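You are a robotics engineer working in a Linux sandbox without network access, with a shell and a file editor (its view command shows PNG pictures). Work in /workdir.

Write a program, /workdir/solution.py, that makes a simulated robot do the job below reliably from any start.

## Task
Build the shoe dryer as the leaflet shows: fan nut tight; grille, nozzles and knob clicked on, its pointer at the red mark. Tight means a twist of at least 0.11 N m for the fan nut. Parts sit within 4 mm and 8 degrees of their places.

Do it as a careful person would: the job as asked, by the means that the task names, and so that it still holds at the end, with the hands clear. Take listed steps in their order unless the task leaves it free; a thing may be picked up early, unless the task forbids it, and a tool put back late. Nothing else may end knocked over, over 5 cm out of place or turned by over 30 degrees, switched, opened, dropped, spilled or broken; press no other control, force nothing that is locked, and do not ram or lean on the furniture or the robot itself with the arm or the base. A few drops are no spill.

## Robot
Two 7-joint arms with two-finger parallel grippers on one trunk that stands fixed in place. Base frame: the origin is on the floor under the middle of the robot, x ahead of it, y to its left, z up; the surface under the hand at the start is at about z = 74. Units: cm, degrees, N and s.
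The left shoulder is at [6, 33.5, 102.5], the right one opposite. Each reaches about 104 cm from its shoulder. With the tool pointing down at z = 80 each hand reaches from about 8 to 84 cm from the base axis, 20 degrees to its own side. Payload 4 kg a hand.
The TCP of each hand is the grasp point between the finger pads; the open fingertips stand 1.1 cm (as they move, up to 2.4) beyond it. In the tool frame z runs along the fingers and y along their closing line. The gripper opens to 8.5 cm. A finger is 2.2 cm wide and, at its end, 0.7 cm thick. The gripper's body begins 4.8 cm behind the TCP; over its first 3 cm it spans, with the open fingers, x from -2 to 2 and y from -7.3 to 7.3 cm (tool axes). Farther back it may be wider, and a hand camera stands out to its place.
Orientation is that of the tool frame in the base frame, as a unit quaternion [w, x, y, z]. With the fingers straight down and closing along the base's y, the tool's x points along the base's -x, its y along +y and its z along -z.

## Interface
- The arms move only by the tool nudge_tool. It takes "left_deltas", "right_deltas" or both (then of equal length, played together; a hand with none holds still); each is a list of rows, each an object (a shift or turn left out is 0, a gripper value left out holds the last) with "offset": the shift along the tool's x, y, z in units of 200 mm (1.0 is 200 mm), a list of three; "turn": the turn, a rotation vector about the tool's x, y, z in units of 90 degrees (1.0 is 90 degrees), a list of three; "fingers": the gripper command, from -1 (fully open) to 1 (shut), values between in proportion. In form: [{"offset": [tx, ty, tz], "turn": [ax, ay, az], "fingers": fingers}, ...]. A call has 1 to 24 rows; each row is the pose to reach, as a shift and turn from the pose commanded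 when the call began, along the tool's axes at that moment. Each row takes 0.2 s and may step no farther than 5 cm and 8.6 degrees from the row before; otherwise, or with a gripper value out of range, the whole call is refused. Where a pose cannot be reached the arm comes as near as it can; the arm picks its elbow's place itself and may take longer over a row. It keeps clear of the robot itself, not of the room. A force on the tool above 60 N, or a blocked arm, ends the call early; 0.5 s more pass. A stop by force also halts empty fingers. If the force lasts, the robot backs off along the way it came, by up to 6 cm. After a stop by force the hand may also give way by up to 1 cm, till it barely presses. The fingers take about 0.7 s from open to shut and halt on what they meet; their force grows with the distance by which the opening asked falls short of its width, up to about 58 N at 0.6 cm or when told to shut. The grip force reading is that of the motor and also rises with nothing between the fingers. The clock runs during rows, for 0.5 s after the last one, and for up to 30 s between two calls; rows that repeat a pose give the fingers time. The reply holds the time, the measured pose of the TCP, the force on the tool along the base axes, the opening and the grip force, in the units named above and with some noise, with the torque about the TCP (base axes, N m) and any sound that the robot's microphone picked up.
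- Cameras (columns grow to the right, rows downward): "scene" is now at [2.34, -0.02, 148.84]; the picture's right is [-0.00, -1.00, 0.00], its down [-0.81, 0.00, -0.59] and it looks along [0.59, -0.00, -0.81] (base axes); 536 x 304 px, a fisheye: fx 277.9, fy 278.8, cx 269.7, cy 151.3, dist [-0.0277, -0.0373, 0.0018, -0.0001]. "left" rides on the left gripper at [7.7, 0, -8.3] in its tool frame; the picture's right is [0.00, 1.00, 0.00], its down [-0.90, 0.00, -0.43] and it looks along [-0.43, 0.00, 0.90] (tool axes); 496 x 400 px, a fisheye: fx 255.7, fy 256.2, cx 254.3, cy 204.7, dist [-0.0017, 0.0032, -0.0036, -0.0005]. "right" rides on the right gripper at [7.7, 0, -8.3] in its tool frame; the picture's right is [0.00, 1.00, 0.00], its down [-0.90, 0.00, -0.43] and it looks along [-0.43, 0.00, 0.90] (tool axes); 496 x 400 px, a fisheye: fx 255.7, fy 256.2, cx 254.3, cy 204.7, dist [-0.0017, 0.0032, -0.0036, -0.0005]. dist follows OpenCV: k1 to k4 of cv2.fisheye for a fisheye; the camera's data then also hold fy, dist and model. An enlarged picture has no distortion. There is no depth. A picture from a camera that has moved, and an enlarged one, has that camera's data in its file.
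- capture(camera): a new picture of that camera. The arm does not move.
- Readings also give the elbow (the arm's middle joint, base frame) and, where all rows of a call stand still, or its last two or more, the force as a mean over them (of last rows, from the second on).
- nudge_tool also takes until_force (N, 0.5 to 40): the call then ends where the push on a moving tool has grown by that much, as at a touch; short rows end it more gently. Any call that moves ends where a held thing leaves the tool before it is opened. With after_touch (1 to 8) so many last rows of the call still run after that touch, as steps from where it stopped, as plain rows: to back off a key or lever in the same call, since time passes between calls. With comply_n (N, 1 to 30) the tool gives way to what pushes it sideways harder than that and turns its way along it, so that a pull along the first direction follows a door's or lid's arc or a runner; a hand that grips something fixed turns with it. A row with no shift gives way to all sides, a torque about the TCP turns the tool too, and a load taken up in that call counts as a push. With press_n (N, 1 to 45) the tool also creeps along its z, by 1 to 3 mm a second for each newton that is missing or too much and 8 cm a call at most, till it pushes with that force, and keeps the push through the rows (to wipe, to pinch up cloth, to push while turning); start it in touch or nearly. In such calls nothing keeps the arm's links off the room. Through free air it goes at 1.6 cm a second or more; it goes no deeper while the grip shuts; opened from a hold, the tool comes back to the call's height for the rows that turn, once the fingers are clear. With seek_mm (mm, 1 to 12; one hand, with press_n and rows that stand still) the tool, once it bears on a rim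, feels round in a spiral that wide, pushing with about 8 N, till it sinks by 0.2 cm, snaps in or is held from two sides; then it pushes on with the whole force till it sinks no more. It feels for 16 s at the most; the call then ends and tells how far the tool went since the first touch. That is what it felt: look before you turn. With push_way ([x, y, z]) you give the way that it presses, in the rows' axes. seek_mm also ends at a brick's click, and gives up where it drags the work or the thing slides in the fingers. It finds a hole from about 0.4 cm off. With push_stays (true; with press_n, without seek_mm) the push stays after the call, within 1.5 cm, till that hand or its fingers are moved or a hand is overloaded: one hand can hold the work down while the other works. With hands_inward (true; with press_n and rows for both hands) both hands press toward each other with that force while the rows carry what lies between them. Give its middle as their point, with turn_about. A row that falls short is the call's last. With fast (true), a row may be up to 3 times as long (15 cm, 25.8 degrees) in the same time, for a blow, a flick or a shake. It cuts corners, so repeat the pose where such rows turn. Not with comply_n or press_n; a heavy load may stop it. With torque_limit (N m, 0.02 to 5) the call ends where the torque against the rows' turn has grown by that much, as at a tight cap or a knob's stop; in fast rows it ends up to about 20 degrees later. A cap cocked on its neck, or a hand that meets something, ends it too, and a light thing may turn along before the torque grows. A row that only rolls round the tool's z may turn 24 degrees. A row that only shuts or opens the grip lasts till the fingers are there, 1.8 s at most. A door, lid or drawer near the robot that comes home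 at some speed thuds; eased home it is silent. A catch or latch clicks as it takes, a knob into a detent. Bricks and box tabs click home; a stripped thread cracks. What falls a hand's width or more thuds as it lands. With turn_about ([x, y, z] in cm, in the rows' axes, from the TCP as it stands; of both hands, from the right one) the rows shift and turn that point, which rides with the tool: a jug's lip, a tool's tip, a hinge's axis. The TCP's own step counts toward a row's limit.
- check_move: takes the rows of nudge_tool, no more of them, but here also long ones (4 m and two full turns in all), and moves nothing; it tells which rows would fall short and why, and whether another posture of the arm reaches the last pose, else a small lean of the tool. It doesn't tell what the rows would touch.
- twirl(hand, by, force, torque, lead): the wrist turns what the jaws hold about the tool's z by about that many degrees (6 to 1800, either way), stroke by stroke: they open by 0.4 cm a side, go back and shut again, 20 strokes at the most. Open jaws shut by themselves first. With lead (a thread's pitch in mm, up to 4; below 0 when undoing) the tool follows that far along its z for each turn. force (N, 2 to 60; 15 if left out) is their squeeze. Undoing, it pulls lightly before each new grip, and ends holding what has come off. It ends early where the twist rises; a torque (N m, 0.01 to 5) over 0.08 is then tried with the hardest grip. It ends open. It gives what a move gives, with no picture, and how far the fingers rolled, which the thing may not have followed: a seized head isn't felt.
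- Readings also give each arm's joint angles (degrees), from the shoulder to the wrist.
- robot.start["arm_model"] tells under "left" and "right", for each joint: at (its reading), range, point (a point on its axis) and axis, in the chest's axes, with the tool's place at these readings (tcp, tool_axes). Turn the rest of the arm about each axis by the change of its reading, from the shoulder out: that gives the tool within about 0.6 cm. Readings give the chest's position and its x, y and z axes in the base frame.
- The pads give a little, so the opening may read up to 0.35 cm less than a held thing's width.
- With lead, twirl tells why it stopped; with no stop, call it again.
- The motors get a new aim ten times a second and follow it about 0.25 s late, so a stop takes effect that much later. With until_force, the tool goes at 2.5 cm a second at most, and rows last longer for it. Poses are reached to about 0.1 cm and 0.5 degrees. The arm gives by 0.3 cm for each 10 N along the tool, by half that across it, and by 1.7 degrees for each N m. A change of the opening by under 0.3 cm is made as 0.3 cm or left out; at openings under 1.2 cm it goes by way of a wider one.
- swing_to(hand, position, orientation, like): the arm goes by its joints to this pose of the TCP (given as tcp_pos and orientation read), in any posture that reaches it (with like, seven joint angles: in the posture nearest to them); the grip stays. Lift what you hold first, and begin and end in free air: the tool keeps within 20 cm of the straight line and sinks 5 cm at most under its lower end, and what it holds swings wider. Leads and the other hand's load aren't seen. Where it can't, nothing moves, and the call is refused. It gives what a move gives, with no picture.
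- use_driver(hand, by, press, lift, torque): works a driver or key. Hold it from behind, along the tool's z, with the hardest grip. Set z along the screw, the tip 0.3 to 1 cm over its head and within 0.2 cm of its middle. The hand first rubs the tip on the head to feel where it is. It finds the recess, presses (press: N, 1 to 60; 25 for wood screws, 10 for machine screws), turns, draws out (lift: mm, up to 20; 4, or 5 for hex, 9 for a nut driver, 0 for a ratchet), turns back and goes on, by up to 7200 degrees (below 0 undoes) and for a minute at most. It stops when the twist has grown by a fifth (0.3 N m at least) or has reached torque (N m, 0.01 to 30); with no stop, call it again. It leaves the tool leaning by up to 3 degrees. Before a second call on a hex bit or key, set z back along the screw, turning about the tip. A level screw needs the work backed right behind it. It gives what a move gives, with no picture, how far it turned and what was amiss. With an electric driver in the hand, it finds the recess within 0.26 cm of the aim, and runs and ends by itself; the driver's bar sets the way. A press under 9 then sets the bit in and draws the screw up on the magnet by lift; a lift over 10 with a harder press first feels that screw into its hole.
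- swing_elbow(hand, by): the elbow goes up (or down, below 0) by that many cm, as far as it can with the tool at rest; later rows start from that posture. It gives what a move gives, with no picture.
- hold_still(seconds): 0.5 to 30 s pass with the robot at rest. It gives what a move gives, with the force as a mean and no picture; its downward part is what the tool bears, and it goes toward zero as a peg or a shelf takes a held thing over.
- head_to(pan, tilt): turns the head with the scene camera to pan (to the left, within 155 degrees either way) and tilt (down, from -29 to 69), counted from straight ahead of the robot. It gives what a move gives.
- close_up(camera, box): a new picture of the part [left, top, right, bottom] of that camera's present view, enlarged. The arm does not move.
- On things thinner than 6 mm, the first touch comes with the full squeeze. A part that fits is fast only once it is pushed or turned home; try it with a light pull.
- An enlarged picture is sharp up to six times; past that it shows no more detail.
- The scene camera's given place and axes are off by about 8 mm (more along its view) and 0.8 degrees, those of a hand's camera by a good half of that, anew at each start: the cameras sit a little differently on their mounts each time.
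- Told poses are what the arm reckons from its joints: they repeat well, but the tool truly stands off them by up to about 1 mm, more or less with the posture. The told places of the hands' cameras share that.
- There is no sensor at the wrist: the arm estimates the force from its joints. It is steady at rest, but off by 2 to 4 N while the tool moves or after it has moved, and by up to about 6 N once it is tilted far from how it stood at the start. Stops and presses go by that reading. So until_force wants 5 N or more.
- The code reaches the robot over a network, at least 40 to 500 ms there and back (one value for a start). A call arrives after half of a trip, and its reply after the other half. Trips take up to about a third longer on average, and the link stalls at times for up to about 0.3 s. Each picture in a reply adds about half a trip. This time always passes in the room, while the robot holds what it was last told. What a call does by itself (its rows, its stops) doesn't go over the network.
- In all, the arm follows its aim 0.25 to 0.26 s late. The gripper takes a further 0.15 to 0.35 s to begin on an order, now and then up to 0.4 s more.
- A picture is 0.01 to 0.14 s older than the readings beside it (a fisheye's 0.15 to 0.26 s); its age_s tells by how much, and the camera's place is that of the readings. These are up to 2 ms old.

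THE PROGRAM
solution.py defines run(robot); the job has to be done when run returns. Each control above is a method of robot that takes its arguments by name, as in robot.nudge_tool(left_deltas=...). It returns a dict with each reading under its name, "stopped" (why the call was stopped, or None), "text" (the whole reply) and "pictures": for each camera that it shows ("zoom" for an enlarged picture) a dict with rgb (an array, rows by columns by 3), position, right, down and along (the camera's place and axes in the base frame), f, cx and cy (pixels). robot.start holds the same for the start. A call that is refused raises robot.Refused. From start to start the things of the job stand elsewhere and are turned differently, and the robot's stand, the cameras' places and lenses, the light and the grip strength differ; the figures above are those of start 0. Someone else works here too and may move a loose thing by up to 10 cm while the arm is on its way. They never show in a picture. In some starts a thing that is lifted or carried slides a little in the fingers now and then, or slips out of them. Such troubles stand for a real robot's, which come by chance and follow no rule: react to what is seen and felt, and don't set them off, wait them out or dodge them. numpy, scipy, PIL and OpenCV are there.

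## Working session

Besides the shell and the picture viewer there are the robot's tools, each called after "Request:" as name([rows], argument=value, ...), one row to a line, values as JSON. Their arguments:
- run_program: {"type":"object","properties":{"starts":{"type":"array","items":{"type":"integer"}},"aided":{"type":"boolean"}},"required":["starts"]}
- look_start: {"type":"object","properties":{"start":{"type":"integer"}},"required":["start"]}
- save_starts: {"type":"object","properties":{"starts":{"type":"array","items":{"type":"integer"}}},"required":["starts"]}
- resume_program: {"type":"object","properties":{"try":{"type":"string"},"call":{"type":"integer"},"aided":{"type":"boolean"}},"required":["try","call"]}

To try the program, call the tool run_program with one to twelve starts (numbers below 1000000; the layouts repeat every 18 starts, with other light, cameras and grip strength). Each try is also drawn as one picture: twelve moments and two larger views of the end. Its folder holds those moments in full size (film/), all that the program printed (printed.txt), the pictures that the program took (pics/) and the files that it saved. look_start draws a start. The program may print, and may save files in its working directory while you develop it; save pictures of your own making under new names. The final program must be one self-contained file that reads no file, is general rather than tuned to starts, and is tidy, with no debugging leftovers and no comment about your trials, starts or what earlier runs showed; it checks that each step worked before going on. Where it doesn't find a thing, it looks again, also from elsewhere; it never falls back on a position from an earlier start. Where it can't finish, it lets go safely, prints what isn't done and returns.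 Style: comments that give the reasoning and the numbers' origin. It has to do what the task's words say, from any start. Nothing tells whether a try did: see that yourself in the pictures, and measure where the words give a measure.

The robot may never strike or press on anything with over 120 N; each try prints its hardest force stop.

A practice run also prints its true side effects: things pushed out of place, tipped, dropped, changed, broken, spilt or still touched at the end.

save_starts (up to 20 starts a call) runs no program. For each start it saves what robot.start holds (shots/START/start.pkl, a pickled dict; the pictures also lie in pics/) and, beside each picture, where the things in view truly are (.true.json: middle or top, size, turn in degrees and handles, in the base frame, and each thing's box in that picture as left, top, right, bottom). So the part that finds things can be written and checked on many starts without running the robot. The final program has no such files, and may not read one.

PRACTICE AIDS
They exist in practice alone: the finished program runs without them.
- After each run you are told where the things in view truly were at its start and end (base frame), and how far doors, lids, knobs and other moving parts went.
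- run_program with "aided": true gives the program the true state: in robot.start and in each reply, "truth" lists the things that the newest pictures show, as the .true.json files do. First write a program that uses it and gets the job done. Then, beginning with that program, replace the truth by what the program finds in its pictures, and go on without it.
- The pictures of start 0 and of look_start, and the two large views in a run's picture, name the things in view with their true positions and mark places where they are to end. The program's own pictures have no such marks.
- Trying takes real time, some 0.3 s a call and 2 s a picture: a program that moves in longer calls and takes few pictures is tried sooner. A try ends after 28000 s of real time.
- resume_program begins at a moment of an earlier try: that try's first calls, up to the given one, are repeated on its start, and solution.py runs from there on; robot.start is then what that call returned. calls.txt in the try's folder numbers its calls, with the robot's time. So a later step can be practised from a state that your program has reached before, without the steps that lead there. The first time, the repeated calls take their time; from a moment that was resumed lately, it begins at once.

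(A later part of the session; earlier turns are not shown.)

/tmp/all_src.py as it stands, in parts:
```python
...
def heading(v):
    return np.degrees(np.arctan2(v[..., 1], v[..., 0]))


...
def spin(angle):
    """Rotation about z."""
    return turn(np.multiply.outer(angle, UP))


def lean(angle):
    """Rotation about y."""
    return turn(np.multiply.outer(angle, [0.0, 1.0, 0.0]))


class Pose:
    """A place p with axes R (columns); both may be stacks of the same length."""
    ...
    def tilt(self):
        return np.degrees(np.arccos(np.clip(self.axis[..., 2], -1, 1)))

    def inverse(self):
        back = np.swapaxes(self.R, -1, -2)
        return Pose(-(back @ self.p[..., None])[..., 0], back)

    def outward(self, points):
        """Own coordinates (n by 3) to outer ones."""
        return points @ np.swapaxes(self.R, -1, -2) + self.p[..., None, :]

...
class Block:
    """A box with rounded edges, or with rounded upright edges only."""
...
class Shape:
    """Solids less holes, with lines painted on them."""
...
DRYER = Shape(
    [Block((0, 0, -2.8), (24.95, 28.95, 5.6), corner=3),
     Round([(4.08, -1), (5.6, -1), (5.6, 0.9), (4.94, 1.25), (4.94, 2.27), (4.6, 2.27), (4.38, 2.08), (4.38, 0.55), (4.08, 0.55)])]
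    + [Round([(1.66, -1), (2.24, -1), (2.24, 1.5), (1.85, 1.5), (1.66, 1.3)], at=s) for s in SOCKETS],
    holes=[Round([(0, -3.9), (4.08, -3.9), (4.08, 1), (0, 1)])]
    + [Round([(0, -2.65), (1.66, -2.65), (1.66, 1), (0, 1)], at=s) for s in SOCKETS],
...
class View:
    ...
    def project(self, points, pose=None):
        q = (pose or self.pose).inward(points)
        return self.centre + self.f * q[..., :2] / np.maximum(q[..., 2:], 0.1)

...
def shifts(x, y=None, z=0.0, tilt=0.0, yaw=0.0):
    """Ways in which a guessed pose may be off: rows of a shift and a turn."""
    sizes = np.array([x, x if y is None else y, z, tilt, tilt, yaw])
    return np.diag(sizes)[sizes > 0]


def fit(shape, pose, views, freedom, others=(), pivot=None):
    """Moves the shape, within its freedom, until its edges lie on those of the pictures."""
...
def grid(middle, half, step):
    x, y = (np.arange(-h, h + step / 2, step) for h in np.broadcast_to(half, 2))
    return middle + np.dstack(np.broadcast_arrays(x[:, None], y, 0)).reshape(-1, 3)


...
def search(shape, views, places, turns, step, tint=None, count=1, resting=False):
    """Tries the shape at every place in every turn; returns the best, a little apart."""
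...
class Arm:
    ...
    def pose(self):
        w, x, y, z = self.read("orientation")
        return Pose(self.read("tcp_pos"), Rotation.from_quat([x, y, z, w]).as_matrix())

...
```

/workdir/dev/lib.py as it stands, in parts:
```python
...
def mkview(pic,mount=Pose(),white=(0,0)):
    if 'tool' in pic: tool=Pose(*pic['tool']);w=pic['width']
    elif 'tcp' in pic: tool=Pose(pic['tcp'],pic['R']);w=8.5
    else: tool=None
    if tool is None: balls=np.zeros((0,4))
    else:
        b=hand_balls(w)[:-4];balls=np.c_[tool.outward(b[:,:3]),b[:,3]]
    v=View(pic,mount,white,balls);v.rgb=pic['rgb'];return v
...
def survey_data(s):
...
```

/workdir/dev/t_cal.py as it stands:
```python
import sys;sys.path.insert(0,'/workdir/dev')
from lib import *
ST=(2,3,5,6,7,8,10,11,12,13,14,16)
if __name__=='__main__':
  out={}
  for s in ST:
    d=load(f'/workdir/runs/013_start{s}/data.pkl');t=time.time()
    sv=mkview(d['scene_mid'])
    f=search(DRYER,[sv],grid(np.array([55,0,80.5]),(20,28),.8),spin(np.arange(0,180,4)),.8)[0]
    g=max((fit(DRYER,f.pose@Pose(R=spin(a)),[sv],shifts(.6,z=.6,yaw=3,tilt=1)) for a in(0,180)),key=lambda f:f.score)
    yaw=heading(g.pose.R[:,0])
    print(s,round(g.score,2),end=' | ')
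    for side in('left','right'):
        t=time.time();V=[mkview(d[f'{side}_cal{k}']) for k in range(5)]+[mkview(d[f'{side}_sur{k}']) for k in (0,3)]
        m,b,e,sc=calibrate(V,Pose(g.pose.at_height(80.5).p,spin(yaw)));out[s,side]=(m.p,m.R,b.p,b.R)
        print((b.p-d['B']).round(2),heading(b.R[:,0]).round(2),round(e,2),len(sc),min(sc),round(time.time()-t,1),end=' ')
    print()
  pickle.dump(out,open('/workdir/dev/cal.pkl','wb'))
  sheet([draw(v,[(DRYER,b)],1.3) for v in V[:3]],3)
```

```bash
cd /workdir; cat > /tmp/a.py <<'E'
import sys;sys.path.insert(0,'dev')
from t_cal import *
d,V,b,T=survey_data(11);sv=mkview(d['scene_mid']);g=fit(DRYER,b,[sv],shifts(1.5,z=1,yaw=2,tilt=1));print(g.score)
lv=mkview(d['leaflet']);lv.pose=b@g.pose.inverse()@lv.pose
# corners read from the montage (scale .85, tile origin 1366,455)
U=(np.array([[1391,548],[1743,547],[1688,800],[1379,802]])-[1366.8,455.6])/.85
def corners(x): return Pose([x[0],x[1],74],spin(x[2])@lean(x[3])).outward(np.array([[0,x[4]/2,x[5]],[0,-x[4]/2,x[5]],[0,-x[4]/2,0],[0,x[4]/2,0]]))
r=least_squares(lambda x:(lv.project(corners(x))-U).ravel(),[75,-30,0,15,40,28]);print(r.x.round(1),r.fun.round(1),b.p)
W,H,L=r.x[4],r.x[5],r.x[3]
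card=Shape([Block((0,0,H/2),(.1,W,H))])
for s in ST:
    d,V,b,T=survey_data(s);sv=mkview(d['scene_mid']);g=fit(DRYER,b,[sv],shifts(1.5,z=1,yaw=2,tilt=1))
    lv=mkview(d['leaflet']);lv.pose=b@g.pose.inverse()@lv.pose
    f=search(card,[lv],grid(np.array([b.p[0]+22,b.p[1]-25,74]),(10,20),.6),spin(np.arange(-20,21,2))@lean(L),.6,None,1,True)[0]
    h=fit(card,f.pose,[lv,V[4],V[5]],shifts(.6,yaw=2,tilt=2))
    print(s,round(f.score,2),round(h.score,2),(h.pose.p-b.p).round(1),h.pose.tilt.round(1),(heading(h.pose.R[:,1])-90).round())
E
python3 /tmp/a.py
```

```text
0.6662178268785415
[ 82.5 -35.6   0.8  30.3  42.2  30.1] [ 0.4 -0.2 -0.1  0.2  0.1 -0.3 -0.5  0.3] [58.93894261 -6.96768766 80.33383314]
2 0.54 0.69 [ 19.2 -33.6  -6.2] 31.7 6.0
3 0.53 0.74 [ 23.3 -25.4  -6.1] 32.1 -2.0
5 0.54 0.63 [ 16.8 -32.6  -6. ] 32.6 2.0
6 0.54 0.68 [ 21.  -34.9  -6.1] 32.5 6.0
7 0.56 0.63 [ 19.4 -28.9  -6.4] 30.1 -0.0
8 0.56 0.72 [ 21.4 -30.3  -6. ] 33.1 5.0
10 0.53 0.79 [ 20.8 -23.1  -5.9] 34.1 -6.0
11 0.54 0.8 [ 23.2 -28.6  -6.1] 31.8 1.0
12 0.52 0.72 [ 19.2 -35.6  -6. ] 32.6 3.0
13 0.49 0.63 [ 20.1 -36.7  -6.3] 30.8 2.0
14 0.55 0.69 [ 19.9 -36.3  -6.1] 32.1 6.0
16 0.56 0.67 [ 19.4 -31.2  -6.4] 30.3 3.0
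```

```bash
cd /workdir; ls; ls dev dev/src runs; cat dev/src/00_head.py dev/src/10_geometry.py dev/src/20_things.py
```

```text
dev
pics
runs
shots
solution.py
start0
tools_truth.py
dev:
aid_head.py
aid_run.py
base.py
cal.pkl
cal0.py
corr0_left.npy
corr0_right.npy
geo.py
lib.py
mont.py
probe1.py
prof.py
show.sh
src
t1.py
t_cal.py
t_sur.py
tune.py
tune2.py

dev/src:
00_head.py
10_geometry.py
20_things.py
30_vision.py
40_arm.py

runs:
002_start1
003_start0
004_start0
005_start0
006_start0
007_start0
008_start0
009_start0
010_start1
010_start2
010_start3
010_start4
010_start6
010_start7
011_start6
012_start6
013_start10
013_start11
013_start12
013_start13
013_start14
013_start16
013_start2
013_start3
013_start5
013_start6
013_start7
013_start8
"""Builds the shoe dryer in the leaflet's order.

Lengths are in cm, angles in degrees, forces in N, places in the robot's base frame.

Every thing is known by its shape.  One model of that shape serves to find it in pictures
(its edges), to tell what it hides, and to keep the hands clear of it (its distance field).
"""
from dataclasses import dataclass
from functools import cache, cached_property

import cv2
import numpy as np
from scipy.optimize import least_squares
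from scipy.spatial.transform import Rotation


# ---------------------------------------------------------------------------- geometry

UP = np.array([0.0, 0.0, 1.0])
DOWN_AXES = np.diag([-1.0, 1.0, -1.0])  # the tool pointing down, closing along y


def length(v):
    return np.linalg.norm(v, axis=-1)


def unit(v):
    return v / (length(v)[..., None] + 1e-12)


def dot(a, b):
    return np.sum(a * b, axis=-1)


def wrap(angle):
    return (angle + 180) % 360 - 180


def heading(v):
    return np.degrees(np.arctan2(v[..., 1], v[..., 0]))


def turn(vector):
    """Rotation matrix, or a stack of them, from rotation vectors in degrees."""
    return Rotation.from_rotvec(vector, degrees=True).as_matrix()


def turn_vector(R):
    return Rotation.from_matrix(R).as_rotvec(degrees=True)


def spin(angle):
    """Rotation about z."""
    return turn(np.multiply.outer(angle, UP))


def lean(angle):
    """Rotation about y."""
    return turn(np.multiply.outer(angle, [0.0, 1.0, 0.0]))


class Pose:
    """A place p with axes R (columns); both may be stacks of the same length."""

    def __init__(self, p=(0, 0, 0), R=np.eye(3)):
        p, R = np.asarray(p, float), np.asarray(R, float)
        stack = np.broadcast_shapes(p.shape[:-1], R.shape[:-2])
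        self.p, self.R = np.broadcast_to(p, stack + (3,)), np.broadcast_to(R, stack + (3, 3))

    def __matmul__(self, other):
        return Pose(self.p + (self.R @ other.p[..., None])[..., 0], self.R @ other.R)

    def __getitem__(self, index):
        return Pose(self.p[index], self.R[index])

    def __len__(self):
        return len(self.p)

    @staticmethod
    def join(stacks):
        return Pose(np.concatenate([s.p for s in stacks]), np.concatenate([s.R for s in stacks]))

    @property
    def axis(self):
        return self.R[..., 2]

    @property
    def tilt(self):
        return np.degrees(np.arccos(np.clip(self.axis[..., 2], -1, 1)))

    def inverse(self):
        back = np.swapaxes(self.R, -1, -2)
        return Pose(-(back @ self.p[..., None])[..., 0], back)

    def outward(self, points):
        """Own coordinates (n by 3) to outer ones."""
        return points @ np.swapaxes(self.R, -1, -2) + self.p[..., None, :]

    def inward(self, points):
        return (points - self.p) @ self.R

    def raised(self, by):
        return Pose(self.p + np.multiply.outer(by, UP), self.R)

    def at_height(self, z):
        return self.raised(z - self.p[..., 2])


class Round:
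    """A solid of revolution about z, from its outline (r, z) taken anticlockwise."""

    CELL, BORDER = 0.025, 3.0

    def __init__(self, outline, at=(0, 0), painted=()):
        self.corners = np.array(outline, float)
        self.at = np.array([*at, 0.0])
        self.painted = painted  # circles (r, z) where only the colour changes
        rim = spin(np.arange(0, 360, 15))[:, 0]
        self.hull = self.at + np.concatenate([r * rim + z * UP for r, z in self.corners])
        self.low = np.array([0, self.corners[:, 1].min() - self.BORDER])
        columns, rows = ((self.corners.max(0) + self.BORDER - self.low) / self.CELL).astype(int)
        inside = np.zeros((rows, columns), np.uint8)
        cv2.fillPoly(inside, [np.rint((self.corners - self.low) / self.CELL).astype(np.int32)], 1)
        self.field = self.CELL * (cv2.distanceTransform(1 - inside, cv2.DIST_L2, 5)
                                  - cv2.distanceTransform(inside, cv2.DIST_L2, 5))

    def distance(self, points):
        q = points - self.at
        column = np.hypot(q[..., 0], q[..., 1]) / self.CELL
        row = (q[..., 2] - self.low[1]) / self.CELL
        i = np.clip(row + 0.5, 0, self.field.shape[0] - 1).astype(int)
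        j = np.minimum(column + 0.5, self.field.shape[1] - 1).astype(int)
        beyond = np.hypot(row - i, column - j)
        return np.hypot(self.field[i, j], self.CELL * beyond * (beyond > 1)) * np.sign(self.field[i, j])

    def edges(self, eye, spacing):
        """Points on sharp rims and on the contour seen from eye, with their tangents."""
        eye = eye - self.at
        reach, side = np.hypot(*eye[:2]) + 1e-6, np.arctan2(eye[1], eye[0])
        run = np.roll(self.corners, -1, 0) - self.corners
        normals = unit(run[:, ::-1] * [1, -1])
        points, tangents = [np.empty((0, 3))], [np.empty((0, 3))]

        def ring(r, z, keep):
            count = max(12, int(2 * np.pi * r / spacing))
            a = np.arange(count) * 2 * np.pi / count
            a = side + a[keep(np.cos(a))]
            points.append(np.c_[r * np.cos(a), r * np.sin(a), np.full(len(a), z)])
            tangents.append(np.c_[-np.sin(a), np.cos(a), np.zeros(len(a))])

        for r, z in self.painted:
            ring(r, z, np.isfinite)
        for k, (r, z) in enumerate(self.corners):
            before, after = normals[k - 1], normals[k]
            if r > 0 and before[0] * after[1] > before[1] * after[0]:  # hollow corners hardly show
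                def seen(cos):
                    faces = [n[0] * (reach * cos - r) + n[1] * (eye[2] - z) > 0 for n in (before, after)]
                    sharp = before @ after < 0.8
                    return faces[0] | faces[1] if sharp else faces[0] ^ faces[1]
                ring(r, z, seen)
            if abs(after[0]) > 0.05 and r + run[k, 0] / 2 > 0:
                # A wall's contour lies where its normal is square to the line of sight.
                cos = (r - after[1] * (eye[2] - z) / after[0]) / reach
                if abs(cos) < 1 and after[0] > 0:
                    shown = length(run[k]) * reach / length(eye)
                    count = int(shown / spacing + 0.7)
                    along = self.corners[k] + run[k] * ((np.arange(count) + 0.5) / max(count, 1))[:, None]
                    for a in side + np.arccos(cos) * np.array([-1, 1]):
                        frame = np.array([[np.cos(a), np.sin(a), 0], UP])
                        points.append(along @ frame)
                        tangents.append(np.tile(unit(run[k]) @ frame, (count, 1)))
        return np.concatenate(points) + self.at, np.concatenate(tangents)


class Block:
    """A box with rounded edges, or with rounded upright edges only."""

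    def __init__(self, middle, size, rounding=0.0, corner=0.0):
        self.middle, self.half = np.array(middle, float), np.array(size) / 2
        self.rounding, self.corner = rounding, corner
        self.hull = self.middle + self.half * (2 * np.array(list(np.ndindex(2, 2, 2))) - 1)

    def distance(self, points):
        q = np.abs(points - self.middle) - self.half + self.rounding
        flat = q[..., :2] + self.corner
        q = np.stack([length(np.maximum(flat, 0)) + np.minimum(flat.max(-1), 0) - self.corner, q[..., 2]], -1)
        return length(np.maximum(q, 0)) + np.minimum(q.max(-1), 0) - self.rounding

    def edges(self, eye, spacing):
        points, tangents = [], []
        for k in range(2 if self.corner else 3):
            along, first, second = np.roll(np.eye(3), -k, 0)
            half = self.half[k] - self.rounding - self.corner
            count = max(2, int(2 * half / spacing))
            line = np.outer(np.linspace(-half, half, count), along)
            for out in (first + second, first - second, second - first, -first - second):
                core = self.middle + out * (self.half - self.rounding)
                normal = unit(np.cross(along, eye - core))
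                normal = normal * np.sign(normal @ out)
                on_contour = np.all(normal * out > -1e-6)
                if on_contour or not self.rounding:
                    points.append(core + line + normal * self.rounding)
                    tangents.append(np.tile(along, (count, 1)))
        return np.concatenate(points), np.concatenate(tangents)


class Shape:
    """Solids less holes, with lines painted on them."""

    def __init__(self, solids, holes=(), lines=()):
        self.solids, self.holes, self.lines = solids, holes, np.array(lines, float)
        self.hull = np.concatenate([s.hull for s in solids])
        self.middle = (self.hull.min(0) + self.hull.max(0)) / 2
        self.size = 2 * length(self.hull - self.middle).max()

    def distance(self, points):
        d = np.min([s.distance(points) for s in self.solids], axis=0)
        for hole in self.holes:
            d = np.maximum(d, -hole.distance(points))
        return d

    def hides(self, points, eye):
        """Which points lie behind the shape's own material."""
        steps = np.cumsum(np.linspace(0.08, 0.4, 48))
        rays = points[:, None] + unit(eye - points)[:, None] * steps[:, None]
        return self.distance(rays).min(1) < -0.05

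    def edges(self, eye, spacing):
        found = [s.edges(eye, spacing) for s in self.solids]
        for a, b in self.lines:
            count = max(2, int(length(b - a) / spacing))
            found.append((a + np.outer((np.arange(count) + 0.5) / count, b - a), np.tile(unit(b - a), (count, 1))))
        points, tangents = (np.concatenate(x) for x in zip(*found))
        seen = ~self.hides(points, eye) & (points[:, 2] > -0.01)  # what is sunk into the plate shows no edge
        return points[seen], tangents[seen]


# ---------------------------------------------------------------------------- the kit
# All sizes were measured in calibrated close-ups.  A part's origin is the middle of its foot.

def oblong(x, y, z, half_x, half_y):
    corners = [(x + a * half_x, y + b * half_y, z) for a, b in ((1, 1), (-1, 1), (-1, -1), (1, -1))]
    return list(zip(corners, corners[1:] + corners[:1]))


def pipe_shape(h):
    return Shape([Round([(1.33, 0), (1.6, 0), (1.6, h - 1.9), (2, h - 1.9), (2, h - 1.5), (1.6, h - 1.5),
                         (1.6, h), (1.33, h)])])


SHAPES = dict(
    fan=Shape([Round([(0.46, 0), (3.78, 0), (3.78, 2.17), (3.38, 2.17), (3.38, 0.3), (1.1, 0.3), (1.1, 2.8), (0.46, 2.8)])]),
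    nut=Shape([Round([(0.46, 0), (1.12, 0), (1.12, 1.3), (0.46, 1.3)])]),
    filter=Shape([Round([(0, 0), (4.3, 0), (4.3, 0.67), (0.75, 0.67), (0.75, 2.05), (0, 2.05)], painted=[(3.98, 0.67)])]),
    grille=Shape([Round([(5.02, 0), (5.42, 0), (5.42, 2), (1.1, 2), (1.1, 3.62), (0, 3.62), (0, 1.7), (5.02, 1.7)],
                        painted=[(r, 2) for r in (5.03, 4.54, 4.23, 3.7, 3.4, 2.85, 2.53)])]),
    knob=Shape([Round([(0, 0), (1.5, 0), (1.5, 1.83), (1.35, 2.03), (0, 2.03)])]),
    cart=Shape([Block((0, 0, 2.5), (2.2, 5, 5), rounding=0.3)]),
    strainer=Shape([Round([(0, 0), (1.58, 0), (1.58, 1.5), (1.35, 1.5), (1.35, 0.15), (0, 0.15)])]),
    short=pipe_shape(9), long=pipe_shape(14),
    nozzle=Shape([Round([(1.65, 0), (2.07, 0), (2.07, 1.7), (2.3, 2.3), (2.55, 3), (2.56, 4), (2.3, 4.9), (1.8, 5.55),
                         (1.05, 6.04), (0, 6.2), (0, 3), (1.65, 3)])]))

# The dryer's origin is the middle of the fan well, level with the plate; x runs from dial to slot.
SOCKETS = [(8.38, -10.8), (8.38, 10.8), (-8.38, -10.8), (-8.38, 10.8)]
DRYER = Shape(
    [Block((0, 0, -2.8), (24.95, 28.95, 5.6), corner=3),
     Round([(4.08, -1), (5.6, -1), (5.6, 0.9), (4.94, 1.25), (4.94, 2.27), (4.6, 2.27), (4.38, 2.08), (4.38, 0.55), (4.08, 0.55)])]
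    + [Round([(1.66, -1), (2.24, -1), (2.24, 1.5), (1.85, 1.5), (1.66, 1.3)], at=s) for s in SOCKETS],
    holes=[Round([(0, -3.9), (4.08, -3.9), (4.08, 1), (0, 1)])]
    + [Round([(0, -2.65), (1.66, -2.65), (1.66, 1), (0, 1)], at=s) for s in SOCKETS],
    lines=oblong(9.62, 0, 0, 1.3, 2.65))
```

```bash
cd /workdir; cat dev/src/30_vision.py
```

```text
# ---------------------------------------------------------------------------- vision

def camera_pose(picture):
    axes = np.c_[picture["right"], picture["down"], picture["along"]]
    return Pose(picture["position"], Rotation.from_matrix(axes).as_matrix())


def sample(image, pixels):
    pixels = pixels.astype(np.float32)
    return cv2.remap(image, pixels[..., 0], pixels[..., 1], cv2.INTER_LINEAR)


class View:
    """An enlarged (undistorted) picture, the camera's place and the hand's balls in front of it."""

    def __init__(self, picture, mount, white, balls):
        self.told, self.balls = camera_pose(picture), balls
        self.pose = self.told @ mount
        self.f, self.centre = picture["f"], np.array([picture["cx"], picture["cy"]])
        self.size = np.array(picture["rgb"].shape[1::-1])
        # Logarithms make contrast independent of the light; the 14 keeps the grain of dark areas down.
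        red, green, blue = np.log(picture["rgb"].astype(np.float32) + 14).transpose(2, 0, 1)
        self.tint = cv2.GaussianBlur(np.dstack([red - green, blue - green]), (0, 0), 1.2) - np.float32(white)
        self.light = cv2.GaussianBlur((red + green + blue) / 3, (0, 0), 0.8)
        planes = np.dstack([self.light, 1.2 * self.tint])
        self.slopes = [cv2.Sobel(planes, cv2.CV_32F, *d, scale=1 / 8) for d in ((1, 0), (0, 1))]
        self.maps = {}

    def project(self, points, pose=None):
        q = (pose or self.pose).inward(points)
        return self.centre + self.f * q[..., :2] / np.maximum(q[..., 2:], 0.1)

    def normals(self, points, tangents):
        along = unit(self.project(points + 0.01 * tangents) - self.project(points))
        return along[..., ::-1] * [1, -1]

    def pixel_size(self, point):
        return max(self.pose.inward(point)[2], 1) / self.f

    def contains(self, pixels):
        return np.all((pixels > 2) & (pixels < self.size - 3), -1)

    def shows(self, points):
        """Which points are in the picture and not behind the hand."""
        rays, balls = points - self.pose.p, self.balls[:, :3] - self.pose.p
        nearest = unit(rays) @ balls.T
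        along = np.clip(nearest, 0, length(rays)[:, None])
        gaps = dot(balls, balls) - 2 * along * nearest + along ** 2
        return self.contains(self.project(points)) & np.all(gaps > self.balls[:, 3] ** 2, -1)

    @cached_property
    def thin_edges(self):
        """One-pixel edges as cosine and sine of twice their direction, and where the view is free."""
        gx, gy = self.slopes
        doubled = (dot(gx, gx) - dot(gy, gy)) + 2j * dot(gx, gy)
        strength, angle = np.sqrt(np.abs(doubled)), np.angle(doubled)
        pixels = np.dstack(np.meshgrid(*map(np.arange, self.size)))
        across = np.dstack([np.cos(angle / 2), np.sin(angle / 2)])
        crest = (strength > sample(strength, pixels + across)) & (strength >= sample(strength, pixels - across))
        coarse = (pixels[4::8, 4::8] - self.centre) / self.f
        far = self.pose.outward(30 * np.dstack([coarse, np.ones(coarse.shape[:2])]).reshape(-1, 3))
        free = cv2.resize(np.float32(self.shows(far)).reshape(coarse.shape[:2]), tuple(self.size))
        edge = crest * clearness(strength) * free
        return np.dstack([edge * np.cos(angle), edge * np.sin(angle), free]).astype(np.float32)

    def edge_map(self, blur):
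        """The thin edges, widened so that a clear one still reads 1."""
        blur = max(1.0, round(blur * 2) / 2)
        if blur not in self.maps:
            wide = cv2.GaussianBlur(self.thin_edges, (0, 0), blur)
            wide[..., :2] /= np.maximum(length(wide[..., :2]), 0.4 / blur)[..., None]
            self.maps[blur] = wide
        return self.maps[blur]

    def crests(self, pixels, normals, reach):
        """For each offset along each normal: where the nearest edge lies, and how clear it is."""
        offsets = np.arange(-reach, reach + 1)
        lines = pixels[:, None] + normals[:, None] * offsets[:, None]
        gx, gy = (sample(s, lines) for s in self.slopes)
        nx, ny = normals.T[..., None, None]
        across, along = length(gx * nx + gy * ny), length(gx * ny - gy * nx)
        before, after = np.roll(across, 1, 1), np.roll(across, -1, 1)
        clear = clearness(across - along) * (across > before) * (across >= after) * (np.abs(offsets) < reach)
        exact = offsets + 0.5 * (after - before) / np.maximum(2 * across - before - after, 1e-6) * (clear > 0)
        index = np.arange(len(offsets))
        below = np.maximum.accumulate(np.where(clear > 0.2, index, -999), 1)
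        above = np.minimum.accumulate(np.where(clear > 0.2, index, 999)[:, ::-1], 1)[:, ::-1]
        nearest = np.clip(np.where(index - below <= above - index, below, above), 0, 2 * reach)
        return np.take_along_axis(exact, nearest, 1), np.take_along_axis(clear, nearest, 1)


def clearness(slope):
    """0 for grain (under 1 % a pixel), toward 1 for an edge."""
    slope = np.maximum(slope, 0) ** 2
    return slope / (slope + 0.02 ** 2)


def visible_edges(shape, pose, view, others):
    spacing = max(4 * view.pixel_size(pose.p), shape.size / 60)
    points, tangents = shape.edges(pose.inward(view.pose.p), spacing)
    world = pose.outward(points)
    seen = view.shows(world)
    for other in others:
        if other.may_hide(world, view.pose.p):
            seen &= ~other.shape.hides(other.pose.inward(world), other.pose.inward(view.pose.p))
    return points[seen], view.normals(world[seen], tangents[seen] @ pose.R.T), len(points)


@dataclass
class Fit:
    pose: Pose
    score: float = 0.0  # the share of the visible edges that was found
    shown: float = 0.0  # the share of the edges that was in view
    matches: tuple = ()  # for each view: model points, normals, where along those the edges lay


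def shifts(x, y=None, z=0.0, tilt=0.0, yaw=0.0):
    """Ways in which a guessed pose may be off: rows of a shift and a turn."""
    sizes = np.array([x, x if y is None else y, z, tilt, tilt, yaw])
    return np.diag(sizes)[sizes > 0]


def fit(shape, pose, views, freedom, others=(), pivot=None):
    """Moves the shape, within its freedom, until its edges lie on those of the pictures."""
    pivot = shape.middle if pivot is None else pivot
    start, about = pose, pose.outward(pivot[None])[0]

    def moved(x):
        motion = x @ freedom
        R = turn(motion[3:])
        return Pose(about + motion[:3] + R @ (start.p - about), R @ start.R)

    x, random = np.zeros(len(freedom)), np.random.default_rng(0)
    for spread, tries in ((1.0, 600), (0.25, 60), (0.0, 1)):
        pose, seen, total = moved(x), [], 0
        for view in views:
            points, normals, count = visible_edges(shape, pose, view, others)
            total += count
            if len(points):
                pixels = view.project(pose.outward(points))
                slopes = np.array([dot(view.project(moved(x + step).outward(points)) - pixels, normals) / 0.02
                                   for step in 0.02 * np.eye(len(x))]).T
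                seen.append((view, points, normals, pixels, slopes))
        if sum(len(s[1]) for s in seen) < 12:
            return Fit(pose)
        slopes = np.concatenate([s[4] for s in seen])
        reach = int(np.clip(1.2 * spread * length(slopes).max(), 0, 60)) + 5
        places, clear = (np.concatenate(t) for t in zip(*(s[0].crests(s[3], s[2], reach) for s in seen)))
        # The models hold to about 0.3 mm, the edges to about a pixel.
        blur = np.concatenate([np.full(len(s[1]), np.hypot(0.9, 0.03 / s[0].pixel_size(about))) for s in seen])
        rows = np.arange(len(slopes))

        def compare(steps, width):
            offsets = steps @ slopes.T
            k = np.clip(np.rint(offsets) + reach, 0, 2 * reach).astype(int)
            misses = places[rows, k] - offsets
            return misses, clear[rows, k] * np.exp(-0.5 * (misses / (width * blur)) ** 2)

        def merit(steps, width):
            return compare(steps, width)[1].mean(1) - 0.01 * dot(x + steps, x + steps)

        steps = spread * random.uniform(-1, 1, (tries, len(x))) * np.linspace(0, 1, tries)[:, None] ** 0.5
        steps = steps[np.argsort(-merit(steps, 2))[:16]]
        for width in (3, 2, 2, 1.5, 1, 1, 1)[0 if spread else 3:]:
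            misses, weights = compare(steps, width)
            weighted = (weights / blur ** 2)[:, None] * slopes.T / 8  # neighbouring points err alike
            steps = steps + np.linalg.solve(weighted @ slopes + np.eye(len(x)),
                                            weighted @ misses[..., None] - (x + steps)[..., None])[..., 0]
        step = steps[np.argmax(merit(steps, 1))]
        x = x + step
    misses, weights = (a[0] for a in compare(step[None], 1))
    cuts = np.cumsum([len(s[1]) for s in seen])[:-1]
    matches = [(view, points[good], normals[good], (dot(pixels, normals) + offsets)[good])
               for (view, points, normals, pixels, _), offsets, good
               in zip(seen, np.split(slopes @ step + misses, cuts), np.split(weights > 0.2, cuts))]
    return Fit(moved(x), weights.mean(), len(slopes) / total, matches)


def calibrate(views, dryer):
    """Finds how the hand camera sits on its mount, and the dryer's place, from views of the dryer."""

    def unpack(x):
        return Pose(x[:3], turn(x[3:6])), Pose(dryer.p + x[6:9], spin(x[9]) @ dryer.R)

    def misses(x):
        mount, place = unpack(x)
        pixels = [dot(view.project(place.outward(points), view.told @ mount), normals) - found
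                  for f in fits for view, points, normals, found in f.matches]
        return np.concatenate(pixels + [5 * x[:6]])

    dryer = search(DRYER, views, grid(dryer.p, 3, 0.6), spin(np.arange(-6, 7, 2)) @ dryer.R, 0.6)[0].pose
    x = np.zeros(10)
    # Each view is fitted by itself; from the joint solution the fits are then repeated more tightly.
    for freedom in (shifts(0.8, z=0.5, yaw=1.5), shifts(0.3, z=0.3, tilt=0.5, yaw=0.5), shifts(0.1, z=0.1, tilt=0.2, yaw=0.2)):
        fits = [fit(DRYER, unpack(x)[1], [view], freedom) for view in views]
        fits = [f for f in fits if f.score > 0.7 * max(g.score for g in fits)]
        solved = least_squares(misses, x, loss="cauchy")
        x = solved.x
        for view in views:
            view.pose = view.told @ unpack(x)[0]
    return *unpack(x), np.median(np.abs(solved.fun)), [round(f.score, 2) for f in fits]


def grid(middle, half, step):
    x, y = (np.arange(-h, h + step / 2, step) for h in np.broadcast_to(half, 2))
    return middle + np.dstack(np.broadcast_arrays(x[:, None], y, 0)).reshape(-1, 3)


@cache
def template(shape, direction):
    """Some of the edges that the shape shows toward a direction (whole numbers, own axes)."""
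    points, tangents = shape.edges(shape.middle + 40 * unit(np.array(direction, float)), shape.size / 30)
    chosen = np.linspace(0, len(points) - 1, int(40 + 2.5 * shape.size)).astype(int)
    return points[chosen], tangents[chosen]


def likeness(view, tint, pixels):
    """How well the picture has a part's tint at these pixels, 0 to 1."""
    if tint is None:
        return np.ones(pixels.shape[:-1])
    seen, tint = sample(view.tint, pixels), np.array(tint)
    if not tint.any():
        return np.exp(-0.5 * (length(seen) / 0.16) ** 2)
    # Shade and gloss change the depth of a tint, hardly its direction.
    depth = seen @ tint / (tint @ tint)
    return np.clip((depth - 0.25) / 0.25, 0, 1) * np.exp(-(1 - unit(seen) @ unit(tint)) / 0.03)


def search(shape, views, places, turns, step, tint=None, count=1, resting=False):
    """Tries the shape at every place in every turn; returns the best, a little apart."""
    best, best_turn = np.zeros(len(places)), np.zeros(len(places), int)
    lifts = [-(shape.hull @ R[2]).min() * UP * resting - (R @ shape.middle) * [1, 1, 0] for R in turns]
    for k, (R, lift) in enumerate(zip(turns, lifts)):
        total, cover = np.zeros(len(places)), np.full(len(places), 0.5)
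        for view in views:
            middles = places + lift + R @ shape.middle
            spots = view.pose.inward(middles).astype(np.float32)
            inside = np.flatnonzero(view.contains(view.project(middles)))
            if not len(inside):
                continue
            edges = view.edge_map(0.55 * step * view.f / np.median(spots[inside, 2]))
            directions = np.rint(3.5 * unit(view.pose.p - middles[inside]) @ R).astype(int)
            groups = directions @ [1, 16, 256]
            for group in np.unique(groups):
                members = inside[groups == group][:32000]
                points, tangents = template(shape, tuple(directions[np.argmax(groups == group)]))
                arms = (points - shape.middle) @ R.T
                nx, ny = view.normals(middles[members].mean(0) + arms, tangents @ R.T).T

                def pixels(offsets):
                    q = spots[members, None] + (offsets @ view.pose.R).astype(np.float32)
                    return np.float32(view.centre) + np.float32(view.f) * q[..., :2] / q[..., 2:]

                found = sample(edges, pixels(arms))
                colour = likeness(view, tint, pixels(0.75 * arms[::4])).mean(1)
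                total[members] += colour * (found[..., 0] @ (nx * nx - ny * ny) + found[..., 1] @ (2 * nx * ny)) / len(nx)
                cover[members] += found[..., 2].mean(1)
        best_turn[total / cover > best] = k
        best = np.maximum(best, total / cover)
    found = []
    for _ in range(count):
        k = np.argmax(best)
        found.append(Fit(Pose(places[k] + lifts[best_turn[k]], turns[best_turn[k]]), best[k]))
        best[length((places - places[k])[:, :2]) < 1.5] = -1
    return found
```

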